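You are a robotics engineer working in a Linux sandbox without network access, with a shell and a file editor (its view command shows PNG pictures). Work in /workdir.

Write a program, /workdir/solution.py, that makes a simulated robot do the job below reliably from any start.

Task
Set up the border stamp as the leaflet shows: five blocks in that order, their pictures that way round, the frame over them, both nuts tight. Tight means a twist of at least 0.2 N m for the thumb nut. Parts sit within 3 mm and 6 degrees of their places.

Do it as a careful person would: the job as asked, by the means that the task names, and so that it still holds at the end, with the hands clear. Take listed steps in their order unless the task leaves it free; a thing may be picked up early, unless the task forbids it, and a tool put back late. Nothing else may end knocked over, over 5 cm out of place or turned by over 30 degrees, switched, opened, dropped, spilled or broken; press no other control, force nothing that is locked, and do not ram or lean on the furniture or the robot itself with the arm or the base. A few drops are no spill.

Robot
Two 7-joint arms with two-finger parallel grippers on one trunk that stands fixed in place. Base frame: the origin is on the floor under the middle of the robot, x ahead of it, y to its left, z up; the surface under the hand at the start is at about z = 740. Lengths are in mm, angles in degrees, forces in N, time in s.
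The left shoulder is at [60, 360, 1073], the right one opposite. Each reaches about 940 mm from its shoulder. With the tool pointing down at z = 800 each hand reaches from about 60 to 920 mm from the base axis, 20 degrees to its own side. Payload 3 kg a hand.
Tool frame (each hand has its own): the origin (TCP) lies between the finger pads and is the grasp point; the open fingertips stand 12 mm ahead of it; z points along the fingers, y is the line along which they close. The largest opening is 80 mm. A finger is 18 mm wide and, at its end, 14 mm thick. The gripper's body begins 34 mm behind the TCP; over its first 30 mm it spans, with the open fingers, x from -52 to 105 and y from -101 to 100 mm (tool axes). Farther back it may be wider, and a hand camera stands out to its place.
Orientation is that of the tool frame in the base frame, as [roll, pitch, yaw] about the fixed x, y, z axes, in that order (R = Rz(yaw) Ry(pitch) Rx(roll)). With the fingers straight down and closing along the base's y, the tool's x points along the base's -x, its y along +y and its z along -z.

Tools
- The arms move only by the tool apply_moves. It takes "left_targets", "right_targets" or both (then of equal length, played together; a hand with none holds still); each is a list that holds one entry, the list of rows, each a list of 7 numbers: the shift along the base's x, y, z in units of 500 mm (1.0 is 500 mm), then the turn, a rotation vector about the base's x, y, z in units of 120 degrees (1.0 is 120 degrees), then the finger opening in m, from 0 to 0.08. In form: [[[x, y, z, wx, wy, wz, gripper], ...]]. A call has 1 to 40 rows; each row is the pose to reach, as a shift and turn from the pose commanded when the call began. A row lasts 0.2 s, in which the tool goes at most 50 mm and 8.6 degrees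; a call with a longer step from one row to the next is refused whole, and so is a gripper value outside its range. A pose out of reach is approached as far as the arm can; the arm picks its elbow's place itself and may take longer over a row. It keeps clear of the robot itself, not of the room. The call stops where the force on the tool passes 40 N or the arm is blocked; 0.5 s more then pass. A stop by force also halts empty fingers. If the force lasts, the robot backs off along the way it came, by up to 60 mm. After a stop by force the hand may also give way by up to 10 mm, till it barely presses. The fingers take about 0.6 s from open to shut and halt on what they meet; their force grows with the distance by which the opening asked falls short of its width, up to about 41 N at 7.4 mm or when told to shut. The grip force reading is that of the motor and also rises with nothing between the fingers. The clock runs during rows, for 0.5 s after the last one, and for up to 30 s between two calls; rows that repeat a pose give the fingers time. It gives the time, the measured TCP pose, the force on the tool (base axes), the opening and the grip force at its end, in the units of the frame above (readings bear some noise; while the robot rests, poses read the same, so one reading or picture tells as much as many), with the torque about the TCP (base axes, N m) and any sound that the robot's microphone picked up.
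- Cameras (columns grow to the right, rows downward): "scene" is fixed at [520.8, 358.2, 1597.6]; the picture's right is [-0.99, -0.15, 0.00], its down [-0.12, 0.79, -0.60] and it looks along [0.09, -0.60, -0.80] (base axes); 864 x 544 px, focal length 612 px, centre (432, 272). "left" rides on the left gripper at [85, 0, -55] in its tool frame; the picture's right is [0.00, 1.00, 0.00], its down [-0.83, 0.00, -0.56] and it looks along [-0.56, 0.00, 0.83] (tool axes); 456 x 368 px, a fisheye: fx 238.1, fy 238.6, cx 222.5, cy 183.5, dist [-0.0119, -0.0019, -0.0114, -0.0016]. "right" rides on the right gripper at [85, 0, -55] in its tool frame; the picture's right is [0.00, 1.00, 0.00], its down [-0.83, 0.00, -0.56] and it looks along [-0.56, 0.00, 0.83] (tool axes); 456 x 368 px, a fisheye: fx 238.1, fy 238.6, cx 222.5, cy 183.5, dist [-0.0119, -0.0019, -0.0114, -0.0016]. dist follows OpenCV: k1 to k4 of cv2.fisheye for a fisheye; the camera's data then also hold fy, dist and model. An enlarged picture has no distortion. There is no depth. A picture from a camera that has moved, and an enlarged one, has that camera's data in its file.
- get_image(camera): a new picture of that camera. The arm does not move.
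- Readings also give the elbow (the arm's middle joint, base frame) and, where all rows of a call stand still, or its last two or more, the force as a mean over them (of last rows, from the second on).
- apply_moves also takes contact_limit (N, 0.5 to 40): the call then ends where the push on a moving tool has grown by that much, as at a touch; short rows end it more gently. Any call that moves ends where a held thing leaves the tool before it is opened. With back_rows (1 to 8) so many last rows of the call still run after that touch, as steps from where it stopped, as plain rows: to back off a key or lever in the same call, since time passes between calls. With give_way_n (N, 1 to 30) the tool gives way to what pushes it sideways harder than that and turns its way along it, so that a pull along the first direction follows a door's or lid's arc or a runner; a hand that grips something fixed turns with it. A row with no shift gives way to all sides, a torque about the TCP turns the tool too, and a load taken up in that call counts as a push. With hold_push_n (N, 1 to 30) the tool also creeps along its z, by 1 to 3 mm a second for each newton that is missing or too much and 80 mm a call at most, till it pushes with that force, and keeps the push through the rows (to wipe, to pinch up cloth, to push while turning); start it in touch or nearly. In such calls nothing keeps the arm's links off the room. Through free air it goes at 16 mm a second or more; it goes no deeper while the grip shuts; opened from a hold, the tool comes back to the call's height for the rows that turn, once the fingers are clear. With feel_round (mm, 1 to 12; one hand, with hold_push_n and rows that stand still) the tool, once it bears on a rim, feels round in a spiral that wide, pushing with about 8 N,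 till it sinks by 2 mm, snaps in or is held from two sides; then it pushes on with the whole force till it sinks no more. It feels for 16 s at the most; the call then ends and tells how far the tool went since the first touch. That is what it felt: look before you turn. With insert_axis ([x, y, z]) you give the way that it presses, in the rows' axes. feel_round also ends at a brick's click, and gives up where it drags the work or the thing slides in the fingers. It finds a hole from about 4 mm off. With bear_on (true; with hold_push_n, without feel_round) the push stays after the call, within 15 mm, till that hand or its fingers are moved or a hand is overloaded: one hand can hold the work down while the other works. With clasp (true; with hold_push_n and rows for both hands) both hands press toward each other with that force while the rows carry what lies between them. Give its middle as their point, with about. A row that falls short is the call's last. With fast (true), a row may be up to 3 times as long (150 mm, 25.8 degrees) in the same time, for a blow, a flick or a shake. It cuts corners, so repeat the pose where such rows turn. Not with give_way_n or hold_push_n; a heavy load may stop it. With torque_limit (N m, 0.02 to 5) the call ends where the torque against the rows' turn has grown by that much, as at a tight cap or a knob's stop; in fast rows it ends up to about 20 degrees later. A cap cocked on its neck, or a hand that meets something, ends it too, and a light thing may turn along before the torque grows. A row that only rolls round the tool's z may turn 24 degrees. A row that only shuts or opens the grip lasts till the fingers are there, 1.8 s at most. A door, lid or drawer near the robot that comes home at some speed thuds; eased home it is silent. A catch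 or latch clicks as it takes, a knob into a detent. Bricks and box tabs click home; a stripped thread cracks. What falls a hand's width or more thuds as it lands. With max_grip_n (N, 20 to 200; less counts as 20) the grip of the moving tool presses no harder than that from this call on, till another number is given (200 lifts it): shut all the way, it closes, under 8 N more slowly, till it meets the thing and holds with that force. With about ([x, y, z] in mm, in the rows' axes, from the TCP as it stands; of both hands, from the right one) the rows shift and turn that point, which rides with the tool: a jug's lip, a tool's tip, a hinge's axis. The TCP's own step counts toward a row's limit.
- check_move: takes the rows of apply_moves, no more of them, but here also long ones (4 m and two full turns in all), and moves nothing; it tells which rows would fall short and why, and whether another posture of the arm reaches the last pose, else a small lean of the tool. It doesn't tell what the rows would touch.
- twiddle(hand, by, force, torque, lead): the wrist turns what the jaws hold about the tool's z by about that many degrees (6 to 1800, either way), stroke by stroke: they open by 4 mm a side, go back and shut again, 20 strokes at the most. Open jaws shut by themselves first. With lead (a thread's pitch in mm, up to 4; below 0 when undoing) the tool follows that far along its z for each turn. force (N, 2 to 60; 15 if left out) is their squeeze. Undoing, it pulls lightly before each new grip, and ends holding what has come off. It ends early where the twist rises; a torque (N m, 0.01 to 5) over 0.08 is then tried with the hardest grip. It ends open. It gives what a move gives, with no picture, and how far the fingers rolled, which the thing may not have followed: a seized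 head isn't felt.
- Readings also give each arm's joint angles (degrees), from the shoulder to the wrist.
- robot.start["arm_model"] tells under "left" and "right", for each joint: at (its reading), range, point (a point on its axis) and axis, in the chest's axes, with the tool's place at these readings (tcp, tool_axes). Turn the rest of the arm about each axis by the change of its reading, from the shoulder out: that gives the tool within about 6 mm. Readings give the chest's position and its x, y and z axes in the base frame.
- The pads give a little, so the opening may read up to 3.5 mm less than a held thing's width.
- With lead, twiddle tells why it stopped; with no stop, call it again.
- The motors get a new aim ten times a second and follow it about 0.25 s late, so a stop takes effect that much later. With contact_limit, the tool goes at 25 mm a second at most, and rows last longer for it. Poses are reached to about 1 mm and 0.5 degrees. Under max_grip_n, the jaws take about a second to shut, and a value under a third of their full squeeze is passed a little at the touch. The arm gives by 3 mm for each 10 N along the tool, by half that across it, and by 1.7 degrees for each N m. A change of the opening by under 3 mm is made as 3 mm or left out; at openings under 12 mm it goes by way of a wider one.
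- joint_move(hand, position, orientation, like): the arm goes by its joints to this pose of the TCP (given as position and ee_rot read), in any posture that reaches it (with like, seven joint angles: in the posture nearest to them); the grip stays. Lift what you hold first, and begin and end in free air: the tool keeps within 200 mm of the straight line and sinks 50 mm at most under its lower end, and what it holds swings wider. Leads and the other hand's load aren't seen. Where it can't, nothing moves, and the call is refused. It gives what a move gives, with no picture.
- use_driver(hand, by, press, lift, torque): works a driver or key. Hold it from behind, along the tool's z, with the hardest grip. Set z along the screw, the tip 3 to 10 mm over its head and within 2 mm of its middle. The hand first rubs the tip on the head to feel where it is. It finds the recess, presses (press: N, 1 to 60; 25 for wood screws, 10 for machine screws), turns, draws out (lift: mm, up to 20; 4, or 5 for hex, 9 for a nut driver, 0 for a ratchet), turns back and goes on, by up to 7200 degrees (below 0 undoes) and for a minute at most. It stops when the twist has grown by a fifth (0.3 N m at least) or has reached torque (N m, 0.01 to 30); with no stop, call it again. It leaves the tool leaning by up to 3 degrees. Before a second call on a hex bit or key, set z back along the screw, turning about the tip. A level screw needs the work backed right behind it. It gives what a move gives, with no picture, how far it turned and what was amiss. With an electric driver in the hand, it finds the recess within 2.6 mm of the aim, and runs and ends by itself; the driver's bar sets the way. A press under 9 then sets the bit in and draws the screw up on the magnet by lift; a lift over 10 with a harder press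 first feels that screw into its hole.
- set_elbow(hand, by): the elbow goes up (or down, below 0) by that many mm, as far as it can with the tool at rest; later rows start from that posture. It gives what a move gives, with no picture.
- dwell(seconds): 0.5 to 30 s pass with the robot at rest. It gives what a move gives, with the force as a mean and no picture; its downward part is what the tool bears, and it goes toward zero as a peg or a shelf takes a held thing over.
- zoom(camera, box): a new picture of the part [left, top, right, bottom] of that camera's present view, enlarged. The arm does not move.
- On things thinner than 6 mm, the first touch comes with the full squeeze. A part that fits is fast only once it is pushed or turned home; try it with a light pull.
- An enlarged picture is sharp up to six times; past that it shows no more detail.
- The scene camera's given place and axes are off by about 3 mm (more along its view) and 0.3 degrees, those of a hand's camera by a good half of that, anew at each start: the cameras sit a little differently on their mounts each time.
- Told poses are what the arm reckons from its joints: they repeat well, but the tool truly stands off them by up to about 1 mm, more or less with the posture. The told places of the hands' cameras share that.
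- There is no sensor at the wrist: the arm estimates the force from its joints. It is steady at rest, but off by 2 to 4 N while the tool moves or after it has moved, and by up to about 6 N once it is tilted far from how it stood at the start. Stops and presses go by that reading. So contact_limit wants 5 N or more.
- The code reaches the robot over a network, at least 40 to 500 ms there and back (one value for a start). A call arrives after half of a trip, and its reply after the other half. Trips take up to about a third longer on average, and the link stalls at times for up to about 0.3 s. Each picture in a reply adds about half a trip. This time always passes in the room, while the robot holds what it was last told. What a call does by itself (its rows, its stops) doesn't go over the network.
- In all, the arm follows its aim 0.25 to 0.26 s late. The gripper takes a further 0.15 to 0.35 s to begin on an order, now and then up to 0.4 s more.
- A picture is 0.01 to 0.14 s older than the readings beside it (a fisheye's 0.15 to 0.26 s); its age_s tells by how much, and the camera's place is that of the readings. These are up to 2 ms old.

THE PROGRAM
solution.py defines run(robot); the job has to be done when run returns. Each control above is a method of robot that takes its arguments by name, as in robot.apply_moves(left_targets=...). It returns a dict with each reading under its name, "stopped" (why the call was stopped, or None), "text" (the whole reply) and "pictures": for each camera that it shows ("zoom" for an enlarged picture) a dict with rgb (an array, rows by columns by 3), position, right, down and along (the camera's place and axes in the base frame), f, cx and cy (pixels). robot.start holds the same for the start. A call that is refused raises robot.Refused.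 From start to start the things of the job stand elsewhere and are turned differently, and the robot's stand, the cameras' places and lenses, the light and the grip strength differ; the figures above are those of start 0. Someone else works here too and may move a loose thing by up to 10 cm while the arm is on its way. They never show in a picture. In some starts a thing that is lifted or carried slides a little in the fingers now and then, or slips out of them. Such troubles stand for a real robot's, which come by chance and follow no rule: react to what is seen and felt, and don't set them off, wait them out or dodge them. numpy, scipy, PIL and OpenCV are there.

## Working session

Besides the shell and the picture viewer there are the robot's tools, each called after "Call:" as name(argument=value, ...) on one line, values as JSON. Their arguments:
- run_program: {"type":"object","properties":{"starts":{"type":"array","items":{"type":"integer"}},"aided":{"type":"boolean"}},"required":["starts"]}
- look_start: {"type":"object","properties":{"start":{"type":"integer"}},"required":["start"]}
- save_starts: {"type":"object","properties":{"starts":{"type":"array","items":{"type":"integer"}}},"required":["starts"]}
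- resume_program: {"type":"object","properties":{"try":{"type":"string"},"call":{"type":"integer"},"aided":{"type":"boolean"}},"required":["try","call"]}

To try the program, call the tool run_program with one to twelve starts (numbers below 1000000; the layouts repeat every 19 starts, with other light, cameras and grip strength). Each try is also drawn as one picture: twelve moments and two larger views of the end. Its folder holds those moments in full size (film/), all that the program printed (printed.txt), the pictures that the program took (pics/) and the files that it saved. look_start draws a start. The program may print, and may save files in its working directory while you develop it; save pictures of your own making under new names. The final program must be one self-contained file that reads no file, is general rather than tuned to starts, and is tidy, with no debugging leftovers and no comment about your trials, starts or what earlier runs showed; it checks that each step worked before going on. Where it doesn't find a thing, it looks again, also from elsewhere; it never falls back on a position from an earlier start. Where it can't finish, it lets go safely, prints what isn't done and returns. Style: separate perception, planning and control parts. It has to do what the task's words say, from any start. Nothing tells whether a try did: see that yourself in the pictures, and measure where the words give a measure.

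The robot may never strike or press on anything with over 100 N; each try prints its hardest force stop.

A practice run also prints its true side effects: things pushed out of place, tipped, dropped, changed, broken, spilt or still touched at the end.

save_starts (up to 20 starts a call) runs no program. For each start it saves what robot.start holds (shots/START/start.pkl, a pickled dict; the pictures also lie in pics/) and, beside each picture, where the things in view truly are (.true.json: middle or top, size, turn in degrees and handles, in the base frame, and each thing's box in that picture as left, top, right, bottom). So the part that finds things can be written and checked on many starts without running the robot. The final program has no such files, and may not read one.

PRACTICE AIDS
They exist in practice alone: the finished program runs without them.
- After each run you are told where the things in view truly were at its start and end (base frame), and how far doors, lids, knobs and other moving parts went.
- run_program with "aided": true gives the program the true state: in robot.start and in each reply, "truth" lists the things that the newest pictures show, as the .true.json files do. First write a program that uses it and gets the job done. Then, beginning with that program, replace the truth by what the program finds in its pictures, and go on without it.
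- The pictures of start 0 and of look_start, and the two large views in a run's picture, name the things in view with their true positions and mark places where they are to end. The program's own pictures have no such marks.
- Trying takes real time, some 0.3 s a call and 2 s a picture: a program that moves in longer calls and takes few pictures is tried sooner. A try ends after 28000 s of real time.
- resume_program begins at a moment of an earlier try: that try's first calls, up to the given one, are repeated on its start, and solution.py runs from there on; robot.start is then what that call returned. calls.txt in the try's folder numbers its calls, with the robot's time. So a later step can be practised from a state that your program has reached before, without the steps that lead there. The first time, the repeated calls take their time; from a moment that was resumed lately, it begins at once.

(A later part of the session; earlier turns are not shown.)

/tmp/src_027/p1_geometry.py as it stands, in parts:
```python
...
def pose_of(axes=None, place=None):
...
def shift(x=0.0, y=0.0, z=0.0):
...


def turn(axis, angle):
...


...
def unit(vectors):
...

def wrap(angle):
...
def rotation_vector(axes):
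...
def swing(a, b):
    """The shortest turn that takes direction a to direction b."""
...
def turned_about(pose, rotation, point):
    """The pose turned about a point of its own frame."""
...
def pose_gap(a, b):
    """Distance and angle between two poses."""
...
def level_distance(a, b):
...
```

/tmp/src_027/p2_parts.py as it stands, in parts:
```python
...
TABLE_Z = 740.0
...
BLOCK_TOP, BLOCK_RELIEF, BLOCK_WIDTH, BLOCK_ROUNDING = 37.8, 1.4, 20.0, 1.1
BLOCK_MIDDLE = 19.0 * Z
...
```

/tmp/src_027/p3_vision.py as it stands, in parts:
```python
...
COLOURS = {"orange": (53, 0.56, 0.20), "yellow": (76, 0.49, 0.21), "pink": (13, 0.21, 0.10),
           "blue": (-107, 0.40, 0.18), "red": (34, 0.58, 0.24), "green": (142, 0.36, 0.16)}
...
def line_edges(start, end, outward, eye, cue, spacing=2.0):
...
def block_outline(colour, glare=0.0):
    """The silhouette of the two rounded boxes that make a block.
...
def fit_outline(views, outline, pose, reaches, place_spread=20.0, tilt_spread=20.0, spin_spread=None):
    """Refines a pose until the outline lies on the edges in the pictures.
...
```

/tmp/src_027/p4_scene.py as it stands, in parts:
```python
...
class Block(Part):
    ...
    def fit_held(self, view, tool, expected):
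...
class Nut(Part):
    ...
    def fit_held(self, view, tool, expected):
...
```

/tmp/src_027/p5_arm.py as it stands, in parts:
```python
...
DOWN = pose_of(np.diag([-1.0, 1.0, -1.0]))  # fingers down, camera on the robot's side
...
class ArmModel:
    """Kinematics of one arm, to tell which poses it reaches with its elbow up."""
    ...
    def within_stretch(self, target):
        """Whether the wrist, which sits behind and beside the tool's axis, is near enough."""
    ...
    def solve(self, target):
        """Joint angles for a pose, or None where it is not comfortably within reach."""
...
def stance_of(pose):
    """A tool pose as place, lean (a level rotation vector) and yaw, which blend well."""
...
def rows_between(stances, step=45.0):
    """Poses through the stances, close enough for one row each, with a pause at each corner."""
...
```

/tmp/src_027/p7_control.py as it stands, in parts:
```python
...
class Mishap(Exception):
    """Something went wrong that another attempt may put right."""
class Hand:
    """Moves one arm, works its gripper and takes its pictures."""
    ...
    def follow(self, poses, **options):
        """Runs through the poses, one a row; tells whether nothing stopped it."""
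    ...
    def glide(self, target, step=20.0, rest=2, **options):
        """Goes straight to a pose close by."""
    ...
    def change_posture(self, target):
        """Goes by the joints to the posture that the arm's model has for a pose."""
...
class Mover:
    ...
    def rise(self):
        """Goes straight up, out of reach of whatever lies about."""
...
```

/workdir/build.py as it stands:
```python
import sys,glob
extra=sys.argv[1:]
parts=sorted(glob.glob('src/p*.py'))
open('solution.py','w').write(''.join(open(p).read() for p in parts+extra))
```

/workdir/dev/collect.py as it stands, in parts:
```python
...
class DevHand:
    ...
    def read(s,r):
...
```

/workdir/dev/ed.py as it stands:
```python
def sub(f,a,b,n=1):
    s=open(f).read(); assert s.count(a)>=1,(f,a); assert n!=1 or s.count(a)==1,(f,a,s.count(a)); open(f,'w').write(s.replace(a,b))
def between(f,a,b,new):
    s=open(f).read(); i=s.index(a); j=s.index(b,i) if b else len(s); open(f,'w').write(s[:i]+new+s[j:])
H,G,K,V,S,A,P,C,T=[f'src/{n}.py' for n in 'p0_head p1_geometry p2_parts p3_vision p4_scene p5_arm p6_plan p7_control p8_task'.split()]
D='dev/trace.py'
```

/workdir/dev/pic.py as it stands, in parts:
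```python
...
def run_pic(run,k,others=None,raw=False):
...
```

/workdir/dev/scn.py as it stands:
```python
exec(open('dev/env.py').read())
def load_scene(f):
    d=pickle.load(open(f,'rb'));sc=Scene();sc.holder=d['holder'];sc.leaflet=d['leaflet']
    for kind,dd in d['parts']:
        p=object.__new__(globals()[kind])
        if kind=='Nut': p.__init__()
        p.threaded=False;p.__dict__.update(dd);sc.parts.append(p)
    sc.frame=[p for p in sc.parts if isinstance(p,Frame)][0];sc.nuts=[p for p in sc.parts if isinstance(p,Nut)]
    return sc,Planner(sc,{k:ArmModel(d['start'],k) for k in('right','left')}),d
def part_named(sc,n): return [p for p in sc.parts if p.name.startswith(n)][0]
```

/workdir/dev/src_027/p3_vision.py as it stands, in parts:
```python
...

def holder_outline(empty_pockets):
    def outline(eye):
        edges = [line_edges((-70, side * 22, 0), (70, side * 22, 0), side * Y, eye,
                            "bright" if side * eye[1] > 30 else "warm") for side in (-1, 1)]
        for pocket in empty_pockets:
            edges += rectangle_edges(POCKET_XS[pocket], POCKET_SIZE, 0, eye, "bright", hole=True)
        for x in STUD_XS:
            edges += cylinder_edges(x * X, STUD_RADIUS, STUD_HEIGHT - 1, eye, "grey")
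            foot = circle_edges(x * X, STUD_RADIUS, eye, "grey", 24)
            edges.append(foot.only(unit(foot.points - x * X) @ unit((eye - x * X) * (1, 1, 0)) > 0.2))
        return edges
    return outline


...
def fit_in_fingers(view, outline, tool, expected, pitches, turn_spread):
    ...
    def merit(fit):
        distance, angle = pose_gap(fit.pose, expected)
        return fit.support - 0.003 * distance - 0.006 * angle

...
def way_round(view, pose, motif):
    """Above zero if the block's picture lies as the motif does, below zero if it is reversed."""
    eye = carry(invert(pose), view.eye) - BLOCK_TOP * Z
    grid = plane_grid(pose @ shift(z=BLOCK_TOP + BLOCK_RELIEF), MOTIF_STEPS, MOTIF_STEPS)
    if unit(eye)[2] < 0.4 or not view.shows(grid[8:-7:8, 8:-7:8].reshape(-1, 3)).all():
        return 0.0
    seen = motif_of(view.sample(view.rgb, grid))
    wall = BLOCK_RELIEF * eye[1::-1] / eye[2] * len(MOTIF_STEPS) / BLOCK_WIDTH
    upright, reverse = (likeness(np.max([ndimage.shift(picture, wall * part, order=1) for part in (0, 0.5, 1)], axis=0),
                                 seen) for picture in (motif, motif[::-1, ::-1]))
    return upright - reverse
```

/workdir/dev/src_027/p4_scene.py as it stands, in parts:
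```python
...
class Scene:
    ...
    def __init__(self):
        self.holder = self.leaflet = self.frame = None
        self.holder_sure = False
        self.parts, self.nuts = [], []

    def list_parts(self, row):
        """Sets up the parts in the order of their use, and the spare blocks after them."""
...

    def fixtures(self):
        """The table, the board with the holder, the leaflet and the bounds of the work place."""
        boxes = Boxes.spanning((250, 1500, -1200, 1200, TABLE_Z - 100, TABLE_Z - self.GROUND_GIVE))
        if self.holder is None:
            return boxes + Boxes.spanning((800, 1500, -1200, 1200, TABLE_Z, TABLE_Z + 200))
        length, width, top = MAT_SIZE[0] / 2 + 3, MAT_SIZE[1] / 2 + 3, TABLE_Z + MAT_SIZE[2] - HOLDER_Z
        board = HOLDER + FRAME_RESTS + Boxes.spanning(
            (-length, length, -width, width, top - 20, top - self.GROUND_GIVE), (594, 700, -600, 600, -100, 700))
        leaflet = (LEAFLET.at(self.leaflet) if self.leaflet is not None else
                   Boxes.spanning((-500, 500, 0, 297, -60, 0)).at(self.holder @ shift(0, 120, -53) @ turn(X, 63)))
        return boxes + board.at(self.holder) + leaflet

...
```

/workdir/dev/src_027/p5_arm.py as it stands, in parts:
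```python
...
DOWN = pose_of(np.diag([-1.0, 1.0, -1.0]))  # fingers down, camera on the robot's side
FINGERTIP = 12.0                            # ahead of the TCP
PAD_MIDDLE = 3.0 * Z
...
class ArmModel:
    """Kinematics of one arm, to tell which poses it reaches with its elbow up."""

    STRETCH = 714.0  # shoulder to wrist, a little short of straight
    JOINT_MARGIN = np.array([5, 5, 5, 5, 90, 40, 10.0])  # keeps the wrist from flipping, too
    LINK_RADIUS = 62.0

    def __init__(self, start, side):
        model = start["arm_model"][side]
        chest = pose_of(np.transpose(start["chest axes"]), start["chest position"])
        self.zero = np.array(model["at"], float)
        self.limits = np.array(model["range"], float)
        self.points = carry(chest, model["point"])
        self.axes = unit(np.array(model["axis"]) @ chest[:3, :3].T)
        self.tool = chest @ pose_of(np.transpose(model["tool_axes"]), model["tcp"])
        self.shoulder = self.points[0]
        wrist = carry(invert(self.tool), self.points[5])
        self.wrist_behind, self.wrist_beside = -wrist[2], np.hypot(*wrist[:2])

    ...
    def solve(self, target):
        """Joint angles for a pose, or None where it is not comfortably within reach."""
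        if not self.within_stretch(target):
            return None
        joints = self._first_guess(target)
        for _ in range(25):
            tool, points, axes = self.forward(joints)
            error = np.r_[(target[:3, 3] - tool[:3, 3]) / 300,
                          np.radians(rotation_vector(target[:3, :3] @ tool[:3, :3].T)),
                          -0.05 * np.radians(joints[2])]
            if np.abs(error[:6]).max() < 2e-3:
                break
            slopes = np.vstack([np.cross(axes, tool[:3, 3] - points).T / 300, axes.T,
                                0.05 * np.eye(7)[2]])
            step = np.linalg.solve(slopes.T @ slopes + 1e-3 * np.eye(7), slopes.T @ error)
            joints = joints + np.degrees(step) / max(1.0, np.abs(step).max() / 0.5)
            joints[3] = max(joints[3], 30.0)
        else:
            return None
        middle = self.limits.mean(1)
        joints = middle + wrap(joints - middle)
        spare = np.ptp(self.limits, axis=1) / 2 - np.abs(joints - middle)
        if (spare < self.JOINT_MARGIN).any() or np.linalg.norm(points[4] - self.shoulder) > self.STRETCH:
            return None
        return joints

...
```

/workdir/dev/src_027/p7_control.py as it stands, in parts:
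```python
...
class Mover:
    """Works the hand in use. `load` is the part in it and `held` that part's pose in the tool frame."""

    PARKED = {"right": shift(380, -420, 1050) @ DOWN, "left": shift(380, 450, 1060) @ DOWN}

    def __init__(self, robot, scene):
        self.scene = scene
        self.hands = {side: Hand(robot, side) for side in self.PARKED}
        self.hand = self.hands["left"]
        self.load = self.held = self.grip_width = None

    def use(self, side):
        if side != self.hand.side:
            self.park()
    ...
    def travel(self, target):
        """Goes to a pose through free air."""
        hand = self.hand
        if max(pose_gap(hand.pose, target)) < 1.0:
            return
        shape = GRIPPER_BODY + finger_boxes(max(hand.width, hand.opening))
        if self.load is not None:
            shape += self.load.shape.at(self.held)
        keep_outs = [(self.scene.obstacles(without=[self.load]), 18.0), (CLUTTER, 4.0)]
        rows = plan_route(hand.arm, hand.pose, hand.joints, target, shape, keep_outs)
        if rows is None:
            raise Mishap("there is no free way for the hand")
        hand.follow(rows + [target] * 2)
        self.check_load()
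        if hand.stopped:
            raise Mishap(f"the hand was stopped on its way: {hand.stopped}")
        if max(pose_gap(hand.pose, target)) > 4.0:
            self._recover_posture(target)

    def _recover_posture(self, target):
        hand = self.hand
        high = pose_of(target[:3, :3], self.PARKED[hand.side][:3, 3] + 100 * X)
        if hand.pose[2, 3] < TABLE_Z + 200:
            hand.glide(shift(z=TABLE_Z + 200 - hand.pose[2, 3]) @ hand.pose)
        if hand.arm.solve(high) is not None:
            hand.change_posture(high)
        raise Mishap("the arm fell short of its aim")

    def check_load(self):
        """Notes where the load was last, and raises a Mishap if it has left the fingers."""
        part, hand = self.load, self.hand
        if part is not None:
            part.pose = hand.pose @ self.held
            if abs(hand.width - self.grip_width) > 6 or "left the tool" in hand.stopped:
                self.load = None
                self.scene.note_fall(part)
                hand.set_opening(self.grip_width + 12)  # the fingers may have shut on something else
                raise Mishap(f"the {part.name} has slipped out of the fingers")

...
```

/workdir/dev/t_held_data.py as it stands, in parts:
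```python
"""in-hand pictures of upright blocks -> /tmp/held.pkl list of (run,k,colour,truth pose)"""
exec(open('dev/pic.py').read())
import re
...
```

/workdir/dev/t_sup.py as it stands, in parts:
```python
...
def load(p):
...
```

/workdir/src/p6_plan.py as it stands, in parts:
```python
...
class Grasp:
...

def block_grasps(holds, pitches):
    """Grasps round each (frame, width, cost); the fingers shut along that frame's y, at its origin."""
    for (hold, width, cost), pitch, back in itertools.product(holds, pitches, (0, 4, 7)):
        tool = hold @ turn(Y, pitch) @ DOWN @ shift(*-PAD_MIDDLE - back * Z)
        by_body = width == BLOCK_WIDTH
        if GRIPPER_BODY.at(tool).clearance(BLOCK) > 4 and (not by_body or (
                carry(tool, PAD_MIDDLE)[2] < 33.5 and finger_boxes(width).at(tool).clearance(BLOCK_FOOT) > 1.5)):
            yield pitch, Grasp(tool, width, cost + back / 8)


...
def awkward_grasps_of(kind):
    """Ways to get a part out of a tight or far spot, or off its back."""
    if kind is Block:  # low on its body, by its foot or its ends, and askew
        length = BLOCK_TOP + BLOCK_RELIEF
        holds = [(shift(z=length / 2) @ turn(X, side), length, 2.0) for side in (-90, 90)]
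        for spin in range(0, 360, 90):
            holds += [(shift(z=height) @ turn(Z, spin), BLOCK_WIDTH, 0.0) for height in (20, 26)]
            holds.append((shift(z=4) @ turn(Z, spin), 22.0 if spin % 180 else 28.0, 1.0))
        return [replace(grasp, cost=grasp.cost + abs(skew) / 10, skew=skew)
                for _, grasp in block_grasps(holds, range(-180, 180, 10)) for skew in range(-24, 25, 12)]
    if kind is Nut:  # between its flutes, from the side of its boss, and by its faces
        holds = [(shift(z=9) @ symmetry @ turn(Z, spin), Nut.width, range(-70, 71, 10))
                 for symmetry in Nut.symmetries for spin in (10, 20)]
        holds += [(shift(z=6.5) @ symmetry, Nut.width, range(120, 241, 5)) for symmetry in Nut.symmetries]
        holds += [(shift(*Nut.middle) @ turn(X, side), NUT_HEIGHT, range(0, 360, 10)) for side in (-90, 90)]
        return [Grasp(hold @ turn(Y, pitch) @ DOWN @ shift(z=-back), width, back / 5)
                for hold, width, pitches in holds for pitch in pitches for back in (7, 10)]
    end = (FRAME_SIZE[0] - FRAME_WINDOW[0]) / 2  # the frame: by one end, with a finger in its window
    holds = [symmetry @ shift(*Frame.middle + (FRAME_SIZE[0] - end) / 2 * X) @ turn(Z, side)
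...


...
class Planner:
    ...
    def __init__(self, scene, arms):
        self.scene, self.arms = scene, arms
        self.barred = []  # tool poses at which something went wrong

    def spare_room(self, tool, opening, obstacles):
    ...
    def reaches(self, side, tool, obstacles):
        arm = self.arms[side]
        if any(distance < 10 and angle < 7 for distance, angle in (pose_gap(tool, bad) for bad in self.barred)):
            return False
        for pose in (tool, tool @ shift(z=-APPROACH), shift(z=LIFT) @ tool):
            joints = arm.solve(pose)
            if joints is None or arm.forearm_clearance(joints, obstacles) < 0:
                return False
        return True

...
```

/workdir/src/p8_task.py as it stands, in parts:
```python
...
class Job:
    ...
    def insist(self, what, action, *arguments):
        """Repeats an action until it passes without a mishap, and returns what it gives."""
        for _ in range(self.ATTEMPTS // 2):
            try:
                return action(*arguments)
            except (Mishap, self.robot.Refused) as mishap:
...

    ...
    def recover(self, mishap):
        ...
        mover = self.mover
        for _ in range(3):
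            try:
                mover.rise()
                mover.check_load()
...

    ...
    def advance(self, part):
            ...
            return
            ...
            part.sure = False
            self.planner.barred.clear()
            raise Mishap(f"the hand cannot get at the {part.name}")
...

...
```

View /workdir/tmp.png

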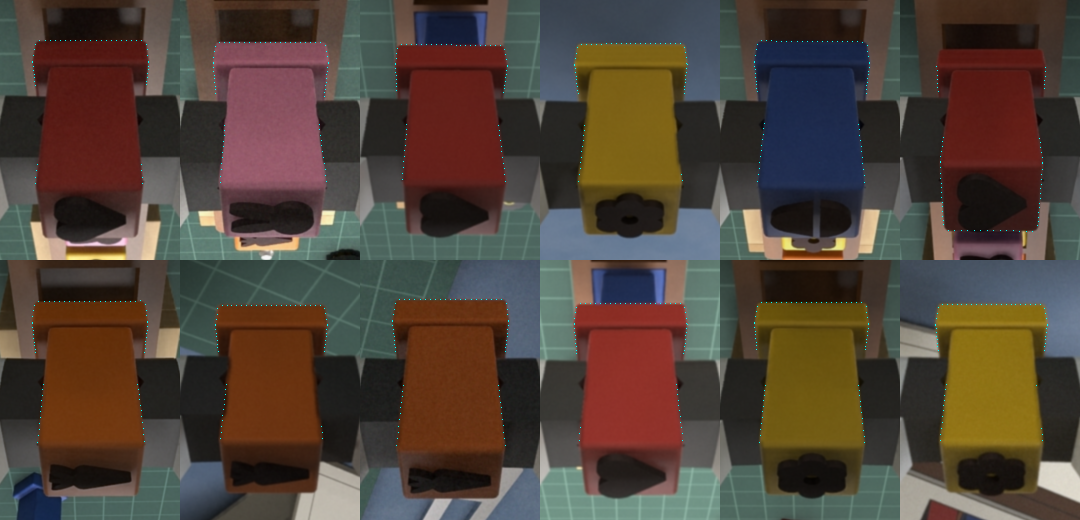

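```bash
cd /workdir && python3 - <<'EOF'
exec(open('dev/ed.py').read())
sub(V,'''def holder_outline(empty_pockets):''','''def held_block_outline(colour):
    """A block's silhouette, and the creases round its top, which tell how it pitches between the pads."""
    silhouette, inset = block_outline(colour, glare=35), 0.3 * BLOCK_ROUNDING

    def outline(eye):
        edges = silhouette(eye)
        for out in (X, -X, Y, -Y):
            middle, half = (BLOCK_WIDTH / 2 - inset) * out + (BLOCK_TOP - inset) * Z, 8 * np.cross(Z, out)
            if min(unit(eye - middle) @ out, unit(eye - middle) @ Z) > 0.15:
                edges.append(line_edges(middle - half, middle + half, Z - out, eye, "bright", 0.8))
        return edges
    return outline


def holder_outline(empty_pockets):''')
EOF
cat > /tmp/t11.py <<'EOF'
exec(open('dev/pic.py').read())
D=pickle.load(open('/tmp/held.pkl','rb'))[int(sys.argv[1])::2]
rng=np.random.default_rng(0);R=[]
def pitch(a,b,T): return rotation_vector(a[:3,:3]@b[:3,:3].T)@T[:3,1]
for run,k,c,pose in D:
    v,T,_=run_pic(run,k)
    across=max(np.r_[pose[:3,:3].T,-pose[:3,:3].T],key=lambda a:a@T[:3,1]);pose=turned_about(pose,swing(across,T[:3,1]),BLOCK_MIDDLE)
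    e=shift(*rng.normal(0,.7,3))@pose
    o=held_block_outline(c)
    f0=fit_outline([v],block_outline(c,35),e,(3,2,1,.5,.5),3,.3);f1=fit_outline([v],o,e,(3,2,1,.5,.5),3,.3)
    f2=fit_outline([v],o,f1.pose,(2,1,.5,.5),3,6)
    sup=[fit_outline([v],o,turned_about(f0.pose,turn(T[:3,1],a),4*Z),(3,2,1,.5,.5),3,.3).support for a in(-12,-6,6,12)]
    R.append([f0.support,f1.support,f2.support,pitch(f2.pose,pose,T),*sup,*((f0.pose-pose)[:3,3]@T[:3,:3]),*((f1.pose-pose)[:3,3]@T[:3,:3]),list(COLOURS).index(c)])
R=np.array(R);np.save(f'/tmp/R{sys.argv[1]}.npy',R)
EOF
(OMP_NUM_THREADS=1 python3 /tmp/t11.py 0 & OMP_NUM_THREADS=1 python3 /tmp/t11.py 1; wait); python3 -c "
import numpy as np;np.set_printoptions(suppress=True,precision=2,linewidth=200)
R=np.r_[np.load('/tmp/R0.npy'),np.load('/tmp/R1.npy')];print('old new free pitch | s-12 s-6 s6 s12 | err old | err new');print(np.percentile(R[:,:-1],(0,1,5,25,50,75,95,99,100),axis=0))
for c in range(5): print(c,np.percentile(R[R[:,-1]==c][:,[1,3]],(2,50,98),axis=0).T.ravel())
print((R[:,4:8].max(1)>R[:,1]+0.02).sum(),len(R))"
```

```text
old new free pitch | s-12 s-6 s6 s12 | err old | err new
[[ 0.56  0.57  0.75 -2.08  0.    0.37  0.55  0.63 -1.44 -2.74 -2.53 -2.28 -2.71 -6.03]
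 [ 0.84  0.63  0.78 -0.58  0.32  0.56  0.62  0.65 -1.11 -1.64 -0.66 -1.45 -1.57 -3.73]
 [ 0.93  0.74  0.84  0.17  0.38  0.6   0.69  0.68 -0.82 -1.14 -0.13 -0.92 -1.19 -1.71]
 [ 0.97  0.91  0.97  1.24  0.49  0.65  0.77  0.76 -0.2  -0.57  0.31  0.4  -0.56 -0.91]
 [ 1.    0.97  1.    1.68  0.55  0.68  0.83  0.82  0.33 -0.03  0.61  1.05 -0.02 -0.43]
 [ 1.    1.    1.    2.14  0.62  0.73  0.89  0.87  0.82  0.46  0.88  1.64  0.47  0.05]
 [ 1.    1.    1.    4.45  0.69  0.81  0.96  0.94  1.34  1.03  1.31  2.57  1.04  0.75]
 [ 1.    1.    1.    5.93  0.72  0.98  1.    0.96  1.83  1.38  1.49  4.3   1.34  1.34]
 [ 1.    1.    1.    7.25  0.82  1.    1.    1.    2.07  1.78  2.45  5.38  1.76  2.06]]
0 [0.78 0.99 1.   0.21 1.72 2.75]
1 [ 0.62  0.98  1.   -0.12  1.79  5.38]
2 [ 0.68  0.94  1.   -0.63  1.46  5.78]
3 [0.64 0.97 1.   0.08 1.66 6.4 ]
4 [0.65 0.97 1.   0.27 1.74 4.06]
95 630
```

```bash
cd /workdir && python3 - <<'EOF'
exec(open('dev/ed.py').read())
between(V,'def held_block_outline','def holder_outline','')
EOF
grep -B5 -A8 "made out" runs/028_start42/out.txt runs/028_start48/out.txt -h | cut -c1-140; grep -B3 -A3 " p61 .* load" runs/028_start42/out.txt | cut -c1-140
```

```text
[42 p20 t74]  see nut 2 r1.00 [577.   9. 754.] err[-0.8  0.6 -0.1] yaw-111 tilt0/0 
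[44 p21 t76]  see yellow block 1 l1.00 [714. 121. 767.] err[-1.   0.6  0.3] yaw180 tilt0/0 
[44 p21 t76] STEP red block right lean8 w28 skew12 open49 rest[ 462. -149.  751.] tilt92
[46 p22 t82]  see red block 1 r0.90 [ 807. -147.  751.] err[-1.4  0.7 -0.3] yaw-173 tilt92/92 unoriented
[53 p22 t93]  picked w 28.1
[54 p23 t93] MISHAP the red block cannot be made out in the fingers
[57 p24 t99]  load h0.53 h0.71 [1.3 0.3] err[ 1.6  3.1 -1.4] yaw-172 tilt92/91 w 28.1
[62 p24 t109]  lowered -1.1
[67 p25 t116]  see red block 1 r1.00 [ 459. -151.  752.] err[-1.6  0.6  0.6] yaw-176 tilt92/92 unoriented
[69 p26 t120]  see red block 2 r0.96 [ 460. -151.  751.] err[-0.7  0.2 -0.4] yaw-178 tilt92/92 unoriented
[69 p26 t120] STEP frame right lean8 w44 skew0 open59 rest[ 463. -249.  752.] tilt5
[72 p27 t127]  see frame 1 r1.00 [ 566. -199.  759.] err[-0.4  0.4  0.4] yaw0 tilt0/0 
[79 p27 t139]  picked w 43.3
[80 p28 t139]  load h0.99 [0.8 0.2] err[-0.2  0.6  0.1] yaw0 tilt0/0 w 43.3
--
[42 p20 t71]  see nut 1 l1.00 [646. 129. 754.] err[ 0.4 -0.5 -0.1] yaw47 tilt0/0 
[44 p21 t75]  see nut 2 r0.99 [646. 129. 753.] err[ 0.3 -0.7 -0.5] yaw47 tilt0/0 
[44 p21 t75] STEP blue block right lean28 w28 skew-24 open55 rest[513.  50. 751.] tilt92
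[47 p22 t84]  see blue block 1 r0.97 [850.  31. 751.] err[ 0.1 -0.2 -0.1] yaw-174 tilt93/92 unoriented
[54 p22 t96]  picked w 27.6
[55 p23 t96] MISHAP the blue block cannot be made out in the fingers
[63 p24 t112]  lowered 0.2
[68 p25 t120]  see blue block 1 h0.00 h0.34 r0.62 l0.90 [516.   4. 751.] err[ 0.1 -0.4 -0.3] yaw-176 tilt92/92 unoriented
[70 p26 t124]  see blue block 2 r0.95 [516.   4. 751.] err[ 0.2 -0.4 -0.4] yaw-175 tilt92/92 unoriented
[70 p26 t124] STEP frame right lean0 w44 skew0 open59 rest[ 513. -150.  742.] tilt0
[72 p27 t127]  see frame 1 r1.00 [ 616. -150.  760.] err[ 0.1 -0.8  0.6] yaw0 tilt0/0 
[79 p27 t139]  picked w 43.1
[80 p28 t139]  load h0.98 [1.  0.3] err[-0.2 -0.1 -0.1] yaw0 tilt0/0 w 43.1
[82 p29 t141]  load h0.98 [0.4 0.4] err[ 0.5 -0.3  0.3] yaw0 tilt0/0 w 43.1
[228 p59 t365] STEP blue block right lean0 w20 skew0 open35 rest[462. -49. 759.] tilt0
[230 p60 t371]  see blue block 1 r0.98 [746. -86. 766.] err[-0.1  0.8 -0.3] yaw0 tilt0/0 
[237 p60 t382]  picked w 19.0
[238 p61 t382]  load h0.85 [17.4  0.2] err[0.9 0.3 2. ] yaw0 tilt0/4 w 19.0
[240 p62 t387]  load h1.00 [3.4 0.1] err[-0.7  0.1 -0.6] yaw-0 tilt0/4 w 19.0
[242 p63 t389]  load h1.00 [1. 0.] err[-0.8  0.7 -0.2] yaw0 tilt0/4 w 19.0
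[247 p63 t397]  lowered -0.2
```

```bash
cd /workdir && cat > dev/exp7.py <<'EOF'


def run(robot):
    np.set_printoptions(suppress=True,linewidth=200,precision=1)
    h=Hand(robot,'right');ArmModel.JOINT_MARGIN=np.array([5,5,5,5,90,3,10.0])
    def go(x,y,z,yaw,lean=0,az=0):
        T=shift(x,y,z)@turn(turn(Z,az)[:3,1],lean)@turn(Z,yaw)@DOWN
        a,b=stance_of(h.pose),stance_of(T);b[5]=a[5]+wrap(b[5]-a[5]);t=time_[0]
        rows=rows_between([a,b])+[T]*2
        h.follow(rows);j=h.arm.solve(T)
        print((x,y,z,yaw,lean,az),np.round(pose_gap(h.pose,T),1),h.joints.round(),None if j is None else j.round(),h.stopped[:30])
    time_=[0]
    go(460,-250,850,90);go(460,-250,757,90);go(460,-250,812,90);go(410,-350,812,90);go(410,-350,757,90);go(410,-350,757,0)
    go(410,-450,757,-60);go(460,-400,770,0);go(460,-400,770,0,-10);go(460,-400,770,0,-20);go(460,-400,770,0,20);go(460,-400,780,0,20,90);go(460,-400,780,0,-20,90)
    go(410,-350,780,0,20,90);go(410,-350,780,0,-20,90);go(410,-350,780,0);go(600,-200,900,90)
EOF
python3 build.py dev/exp7.py
```

```text
(no output)
```

Call:
run_program(starts=[0], aided=true)

```text
start 0: the program ran to its end; ended at 36 s after 17 calls; force stops 0; side effects: none; picture: runs/029_start0/film.png
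truly, at the start (base frame, mm): orange carrot block middle [732.0, -254.0, 767.0], turned -67.0 degrees; yellow flower block middle [755.0, -51.0, 767.0], turned 174.0 degrees; pink rabbit block middle [669.0, -468.0, 767.0], turned -167.0 degrees; blue egg block middle [666.0, 19.0, 767.0], turned 66.0 degrees; red heart block middle [744.0, 77.0, 767.0], turned -151.0 degrees; clamp frame middle [566.0, -149.0, 759.0], turned -90.0 degrees; thumb nut middle [547.0, 72.0, 754.0], turned -133.0 degrees; thumb nut middle [765.0, -402.0, 754.0], turned 77.0 degrees; green star block middle [653.0, -329.0, 767.0], turned -90.0 degrees; stamp holder middle [648.0, -149.0, 779.0], turned -90.0 degrees; stamp kit board middle [648.0, -149.0, 763.0], turned -90.0 degrees
truly, at the end (base frame, mm): orange carrot block middle [732.0, -254.0, 767.0], turned -67.0 degrees; yellow flower block middle [755.0, -51.0, 767.0], turned 174.0 degrees; pink rabbit block middle [669.0, -468.0, 767.0], turned -167.0 degrees; blue egg block middle [666.0, 19.0, 767.0], turned 66.0 degrees; red heart block middle [744.0, 77.0, 767.0], turned -151.0 degrees; clamp frame middle [566.0, -149.0, 759.0], turned -90.0 degrees; thumb nut middle [547.0, 72.0, 754.0], turned -133.0 degrees; thumb nut middle [765.0, -402.0, 754.0], turned 77.0 degrees; stamp holder middle [648.0, -149.0, 779.0], turned -90.0 degrees; stamp kit board middle [648.0, -149.0, 763.0], turned -90.0 degrees; green star block middle [653.0, -329.0, 767.0], turned -90.0 degrees; stamp leaflet middle [961.0, -107.0, 873.0], turned -95.0 degrees
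(460, -250, 850, 90, 0, 0) [0.5 0.2] [ 15.   4.   0. 154.  -0.  22. -74.] [ 15.   4.  -0. 154.   0.  22. -75.] 
(460, -250, 757, 90, 0, 0) [0.5 0.4] [ 14.  22.   1. 150.  -1.   7. -74.] [ 15.  22.   0. 150.   0.   7. -75.] 
(460, -250, 812, 90, 0, 0) [0.3 0.2] [ 14.  11.   1. 153.  -1.  16. -74.] [ 15.  11.  -0. 153.   0.  16. -75.] 
(410, -350, 812, 90, 0, 0) [0.7 0.4] [  4.   5.  -2. 164.   1.  10. -89.] [  2.   5.  -0. 164.   0.  11. -88.] 
(410, -350, 757, 90, 0, 0) [0.5 0.4] [  2.  18.  -0. 161.   2.   1. -90.] [  2.  18.   0. 161.   0.   0. -88.] 
(410, -350, 757, 0, 0, 0) [1.  0.1] [ 18.  19.  -7. 159.  42.   3. -30.] [  2.  18.   0. 161.   0.   0.   2.] 
(410, -450, 757, -60, 0, 0) [0.2 0.1] [ 18.  22. -20. 155.  57.   9.   3.] [-14.  19.   0. 160.   0.   2.  46.] 
(460, -400, 770, 0, 0, 0) [0.4 0.2] [ 18.  20. -16. 152.  32.  11. -29.] [ -6.  19.   0. 153.   0.   8.  -6.] 
(460, -400, 770, 0, -10, 0) [0.7 0.3] [-12.  22.  15. 154.  48.  -8. -46.] [-10.  20.   4. 158.   3.  -9.  -9.] 
(460, -400, 770, 0, -20, 0) [0.2 0.3] [-39.  31.  38. 159.  34. -29. -42.] [-10.  25.   1. 161.  -5. -26.  -3.] 
(460, -400, 770, 0, 20, 0) [0.9 0.3] [ 29.  26. -31. 140.  20.  40. -19.] [ -5.  22.  -0. 140.  -3.  38.  -3.] 
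(460, -400, 780, 0, 20, 90) [0.7 0.2] [ 56.  29. -48. 154.   7.  10.   3.] [ -4.  17.  -1. 149. -59.  23.  51.] 
(460, -400, 780, 0, -20, 90) [0.6 0.4] [-14.  18.   7. 148.  47.  24. -52.] [ -8.  18.   1. 148.  50.  26. -55.] 
(410, -350, 780, 0, 20, 90) [0.8 0.5] [ 65.  22. -52. 161.  -8.  10.  23.] [  2.  13.  -1. 156. -61.  23.  61.] 
(410, -350, 780, 0, -20, 90) [0.4 0.3] [-27.  14.  28. 157.  54.  16. -54.] [  1.  13.   1. 156.  64.  22. -60.] 
(410, -350, 780, 0, 0, 0) [0.6 0.4] [ 12.  13.  -7. 162.  15.   5.  -9.] [  2.  13.   0. 163.   0.   4.   2.] 
(600, -200, 900, 90, 0, 0) [1.1 0.3] [ 12.  16.   5. 124.  -2.  40. -72.] [ 16.  16.  -0. 124.   0.  39. -73.]
```

```bash
cd /workdir && python3 - <<'EOF'
exec(open('dev/ed.py').read())
sub(V,"0.003 * distance - 0.006 * angle","0.003 * distance - 0.018 * angle")
# way round: only from steep views with a good likeness
sub(V,"    if unit(eye)[2] < 0.4 or not","    if unit(eye)[2] < 0.55 or not")
sub(V,"    return upright - reverse\n","    return upright - reverse if max(upright, reverse) > 0.7 else 0.0\n")
sub(V,'below zero if it is reversed."""','below zero if it is reversed, zero if unclear."""')
# arms
sub(A,"np.array([5, 5, 5, 5, 90, 40, 10.0])","np.array([5, 5, 5, 5, 90, 33, 10.0])")
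sub(A,'''FINGERTIP = 12.0 ''','''PARKED = {"right": shift(380, -420, 1050) @ DOWN, "left": shift(380, 450, 1060) @ DOWN}
FINGERTIP = 12.0 ''')
sub(A,'''    LINK_RADIUS = 62.0
''','''    LINK_RADIUS = 62.0
    BERTH = 230.0    # the wrist keeps this far from the other hand, which is parked meanwhile
''')
sub(A,'''        self.shoulder = self.points[0]
''','''        self.shoulder = self.points[0]
        self.other_hand = next(pose for other, pose in PARKED.items() if other != side)
''')
sub(A,'''        if not self.within_stretch(target):
            return None
''','''        wrist = target @ shift(z=-self.wrist_behind)
        if not self.within_stretch(target) or level_distance(wrist, self.other_hand) < self.BERTH:
            return None
''')
sub(C,'''    PARKED = {"right": shift(380, -420, 1050) @ DOWN, "left": shift(380, 450, 1060) @ DOWN}

''','')
sub(C,'self.PARKED','PARKED',3)
# barred poses live in the scene
sub(S,'''        self.parts, self.nuts = [], []
''','''        self.parts, self.nuts = [], []
        self.barred = []  # tool poses at which something went wrong
''')
sub(S,'''    def fixtures(self):''','''    def bars(self, tool):
        return any(distance < 12 and angle < 7 for distance, angle in (pose_gap(tool, bad) for bad in self.barred))

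    def fixtures(self):''')
sub(P,'''        self.barred = []  # tool poses at which something went wrong
''','')
sub(P,'''        if any(distance < 10 and angle < 7 for distance, angle in (pose_gap(tool, bad) for bad in self.barred)):
            return False
''','')
sub(P,'''            joints = arm.solve(pose)
            if joints is None or''','''            joints = None if self.scene.bars(pose) else arm.solve(pose)
            if joints is None or''')
sub(T,'self.planner.barred','self.scene.barred',3)
between(C,'''        if max(pose_gap(hand.pose, target)) > 4.0:
            self._recover''','''    def check_load''','''        if max(pose_gap(hand.pose, target)) > 4.0:
            self.scene.barred.append(target)
            self._recover_posture(target)
            raise Mishap("the arm fell short of its aim")

    def _recover_posture(self, target):
        hand = self.hand
        high = pose_of(target[:3, :3], PARKED[hand.side][:3, 3] + 100 * X)
        if hand.pose[2, 3] < TABLE_Z + 200:
            hand.glide(shift(z=TABLE_Z + 200 - hand.pose[2, 3]) @ hand.pose)
        if hand.arm.solve(high) is not None:
            hand.change_posture(high)

''')
sub(T,'''        for _ in range(3):
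            try:
                mover.rise()''','''        for _ in range(self.ATTEMPTS // 2):
            try:
                mover.rise()''')
# fingertip grasps for far blocks
sub(P,"def block_grasps(holds, pitches):","def block_grasps(holds, pitches, backs=(0, 4, 7)):")
sub(P,"itertools.product(holds, pitches, (0, 4, 7))","itertools.product(holds, pitches, backs)")
sub(P,"block_grasps(holds, range(-180, 180, 10)) for skew in range(-24, 25, 12)]","block_grasps(holds, range(-180, 180, 10), (0, 4, 7, 11))\n                for skew in range(-24, 25, 12)]")
sub(P,"Grasp(tool, width, cost + back / 8)","Grasp(tool, width, cost + max(back / 8, back - 7))")
EOF
cat > /tmp/t12.py <<'EOF'
exec(open('dev/pic.py').read())
D=pickle.load(open('/tmp/held.pkl','rb'))[int(sys.argv[1])::2]
rng=np.random.default_rng(0);bad=0
for run,k,c,pose in D:
    v,T,_=run_pic(run,k);e=shift(*rng.normal(0,.9,3))@pose
    f=Block(c).fit_held(v,T,e);d,a=pose_gap(f.pose,pose)
    if a>3 or d>3.2 or f.support<.8: print(run,k,c,round(d,1),round(a),round(f.support,2))
EOF
(OMP_NUM_THREADS=1 python3 /tmp/t12.py 0 & OMP_NUM_THREADS=1 python3 /tmp/t12.py 1; wait)
python3 dev/t_next.py runs/028_start50/scene_142.pkl pink;python3 dev/t_next.py runs/028_start50/scene_survey.pkl frame;  python3 dev/t_next.py $(ls runs/028_start55/scene_1[0-9]*.pkl | sed -n 3p) orange
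```

```text
runs/027_start1 29 orange 1.7 6 1.0
runs/027_start2 43 blue 1.8 6 0.96
runs/028_start39 59 red 3.8 0 0.84
runs/026_start2 45 blue 2.1 6 1.0
runs/028_start39 60 red 3.9 0 0.84
runs/028_start42 67 blue 1.6 6 1.0
runs/028_start48 44 pink 2.1 1 0.8
pink block [ 488.4  -394.54  752.55] 98.07918603693614 False
pink block right lean2 w20 skew0 open35 rest[ 464. -399.  752.] tilt98 yaw-12 3.6s
pink block right lean38 w20 skew0 open35 rest[ 464. -399.  763.] tilt25 yaw-12 0.3s
pink block right lean0 w20 skew0 open35 seat 0.0s
frame [ 566.26 -247.72  758.87] 0.0 False
frame right lean0 w44 skew0 open59 seat 0.0s
orange block [ 956.28 -386.54  750.92] 92.2058031477018 False
None 1.5s
```

```bash
cd /workdir && python3 /tmp/t9.py | tail -2 | head -1 | cut -c1-900
```

```text
[(714, 50, 39.199999999999996, 12, 3.3, False, np.float64(0.8)), (715, 50, 39.199999999999996, 0, 3.4, False, np.float64(0.8)), (716, 50, 39.199999999999996, 24, 3.2, False, np.float64(0.8)), (718, 40, 39.199999999999996, 0, 4.4, False, np.float64(0.6)), (718, 50, 39.199999999999996, 12, 0.8, False, np.float64(0.8)), (719, 40, 39.199999999999996, 12, 4.7, False, np.float64(0.6)), (719, 50, 39.199999999999996, 0, 0.9, False, np.float64(0.8)), (720, 50, 39.199999999999996, 24, 0.6, False, np.float64(0.8)), (721, 40, 39.199999999999996, 0, 0.7, False, np.float64(0.6)), (721, 50, 39.199999999999996, 0, -1.0, False, np.float64(0.8)), (721, 50, 39.199999999999996, 12, -1.2, False, np.float64(0.8)), (722, 40, 39.199999999999996, 12, 1.6, False, np.float64(0.6)), (723, 40, 39.199999999999996, 24, 4.6, False, np.float64(0.6)), (723, 50, 39.199999999999996, 24, -1.3, False, np.float64(0.8)), (725,
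```

```bash
cd /workdir; grep -B5 -A22 -m1 "frame has slipped" runs/028_start45/out.txt | cut -c1-135 | grep -v "see \(or\|ye\|pi\|bl\|re\|gr\|le\|ri\)\|REVIEW"; grep -B4 -A12 "cannot get" runs/028_start45/out.txt | cut -c1-135| grep -v "see \(or\|ye\|pi\|bl\|re\|gr\|le\|ri\)\|REVIEW"
```

```text
[43 p21 t69] STEP frame right lean0 w44 skew0 open59 rest[ 464. -149.  742.] tilt0
[45 p22 t74]  see frame 1 r0.97 [ 567. -149.  761.] err[ 0.6 -0.2  1.7] yaw0 tilt0/0 
[52 p22 t84]    stopped: apply_moves stopped in row 5 (right hand): the held thing left the tool; the commanded pose is now the measure
[53 p22 t86] MISHAP the frame has slipped out of the fingers
[56 p23 t89]  see frame 1 l0.97 [ 567. -149.  761.] err[ 0.7 -0.3  2.1] yaw0 tilt0/0 
[56 p23 t89] STEP frame right lean0 w44 skew0 open59 rest[ 464. -149.  742.] tilt0
[58 p24 t93]  see frame 1 r0.94 [ 567. -150.  761.] err[ 0.7 -0.6  1.7] yaw0 tilt0/0 
[65 p24 t104]  picked w 43.3
[66 p25 t104]  load h0.98 [1.2 0.3] err[ 0.9 -0.8  0.2] yaw0 tilt0/0 w 43.3
[68 p26 t106]  load h0.97 [0.4 0.7] err[ 1.2 -0.7  0.9] yaw0 tilt1/0 w 43.3
[73 p26 t114]  lowered 0.5
[75 p26 t118] STEP orange block right lean0 w20 skew0 open35 seat
[85 p27 t135]  picked w 19.5
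[86 p28 t135]  load h1.00 [1.7 0.1] err[-0.5 -1.   0.2] yaw-0 tilt0/0 w 19.5
[88 p29 t140]  load h0.99 [0.4 0. ] err[ 1.2 -0.6 -0.3] yaw-0 tilt0/0 w 19.5
[93 p30 t146]  load h1.00 [0.3 0. ] err[ 0.9 -0.7 -1. ] yaw0 tilt0/0 w 19.5
[94 p31 t146]   _measure_holder 0.88 [ 648.6 -149.4  792.8] -90.0 [([648.0, -149.0], -90.0)]
[99 p31 t153]  lowered -0.5
[102 p32 t157] STEP yellow block right lean0 w20 skew0 open35 seat
[111 p33 t171]  picked w 19.5
[112 p34 t171]  load h0.93 [1.4 0.2] err[ 0.2 -0.1 -1.1] yaw0 tilt0/0 w 19.5
[114 p35 t175]  load h0.95 [0.7 0. ] err[ 1.1 -0.9 -0.8] yaw0 tilt0/0 w 19.5
[119 p36 t181]  load h0.95 [0.3 0. ] err[ 0.7 -0.7 -0.9] yaw0 tilt0/0 w 19.7
[277 p81 t414] MISHAP the hand cannot get at the frame
[279 p82 t418]  see frame 1 r0.28 l0.93 [ 648. -148.  796.] err[-0.3 -1.2  0.8] yaw-0 tilt0/0 
[281 p83 t424]  see frame 1 r0.87 [ 648. -148.  796.] err[-0.1 -1.2  0.9] yaw0 tilt0/0 
[281 p83 t424] STEP left nut right lean0 w26 skew0 open41 seat
[290 p84 t438]  picked w 26.2
[291 p85 t438]  load h0.97 [0.4 0.7] err[-0.6 -0.9  0.1] yaw157 tilt1/0 w 26.2
[293 p86 t442]  load h1.00 [0.5 0.5] err[ 1.2 -1.2 -0.5] yaw-121 tilt1/1 w 26.2
[298 p87 t447]  load h1.00 [0.1 0.1] err[ 1.  -0.3 -0.3] yaw-120 tilt0/0 w 26.2
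[299 p88 t447]  stud [ 0.2  0.1 -0. ]
[304 p88 t455]  lowered 0.1
```

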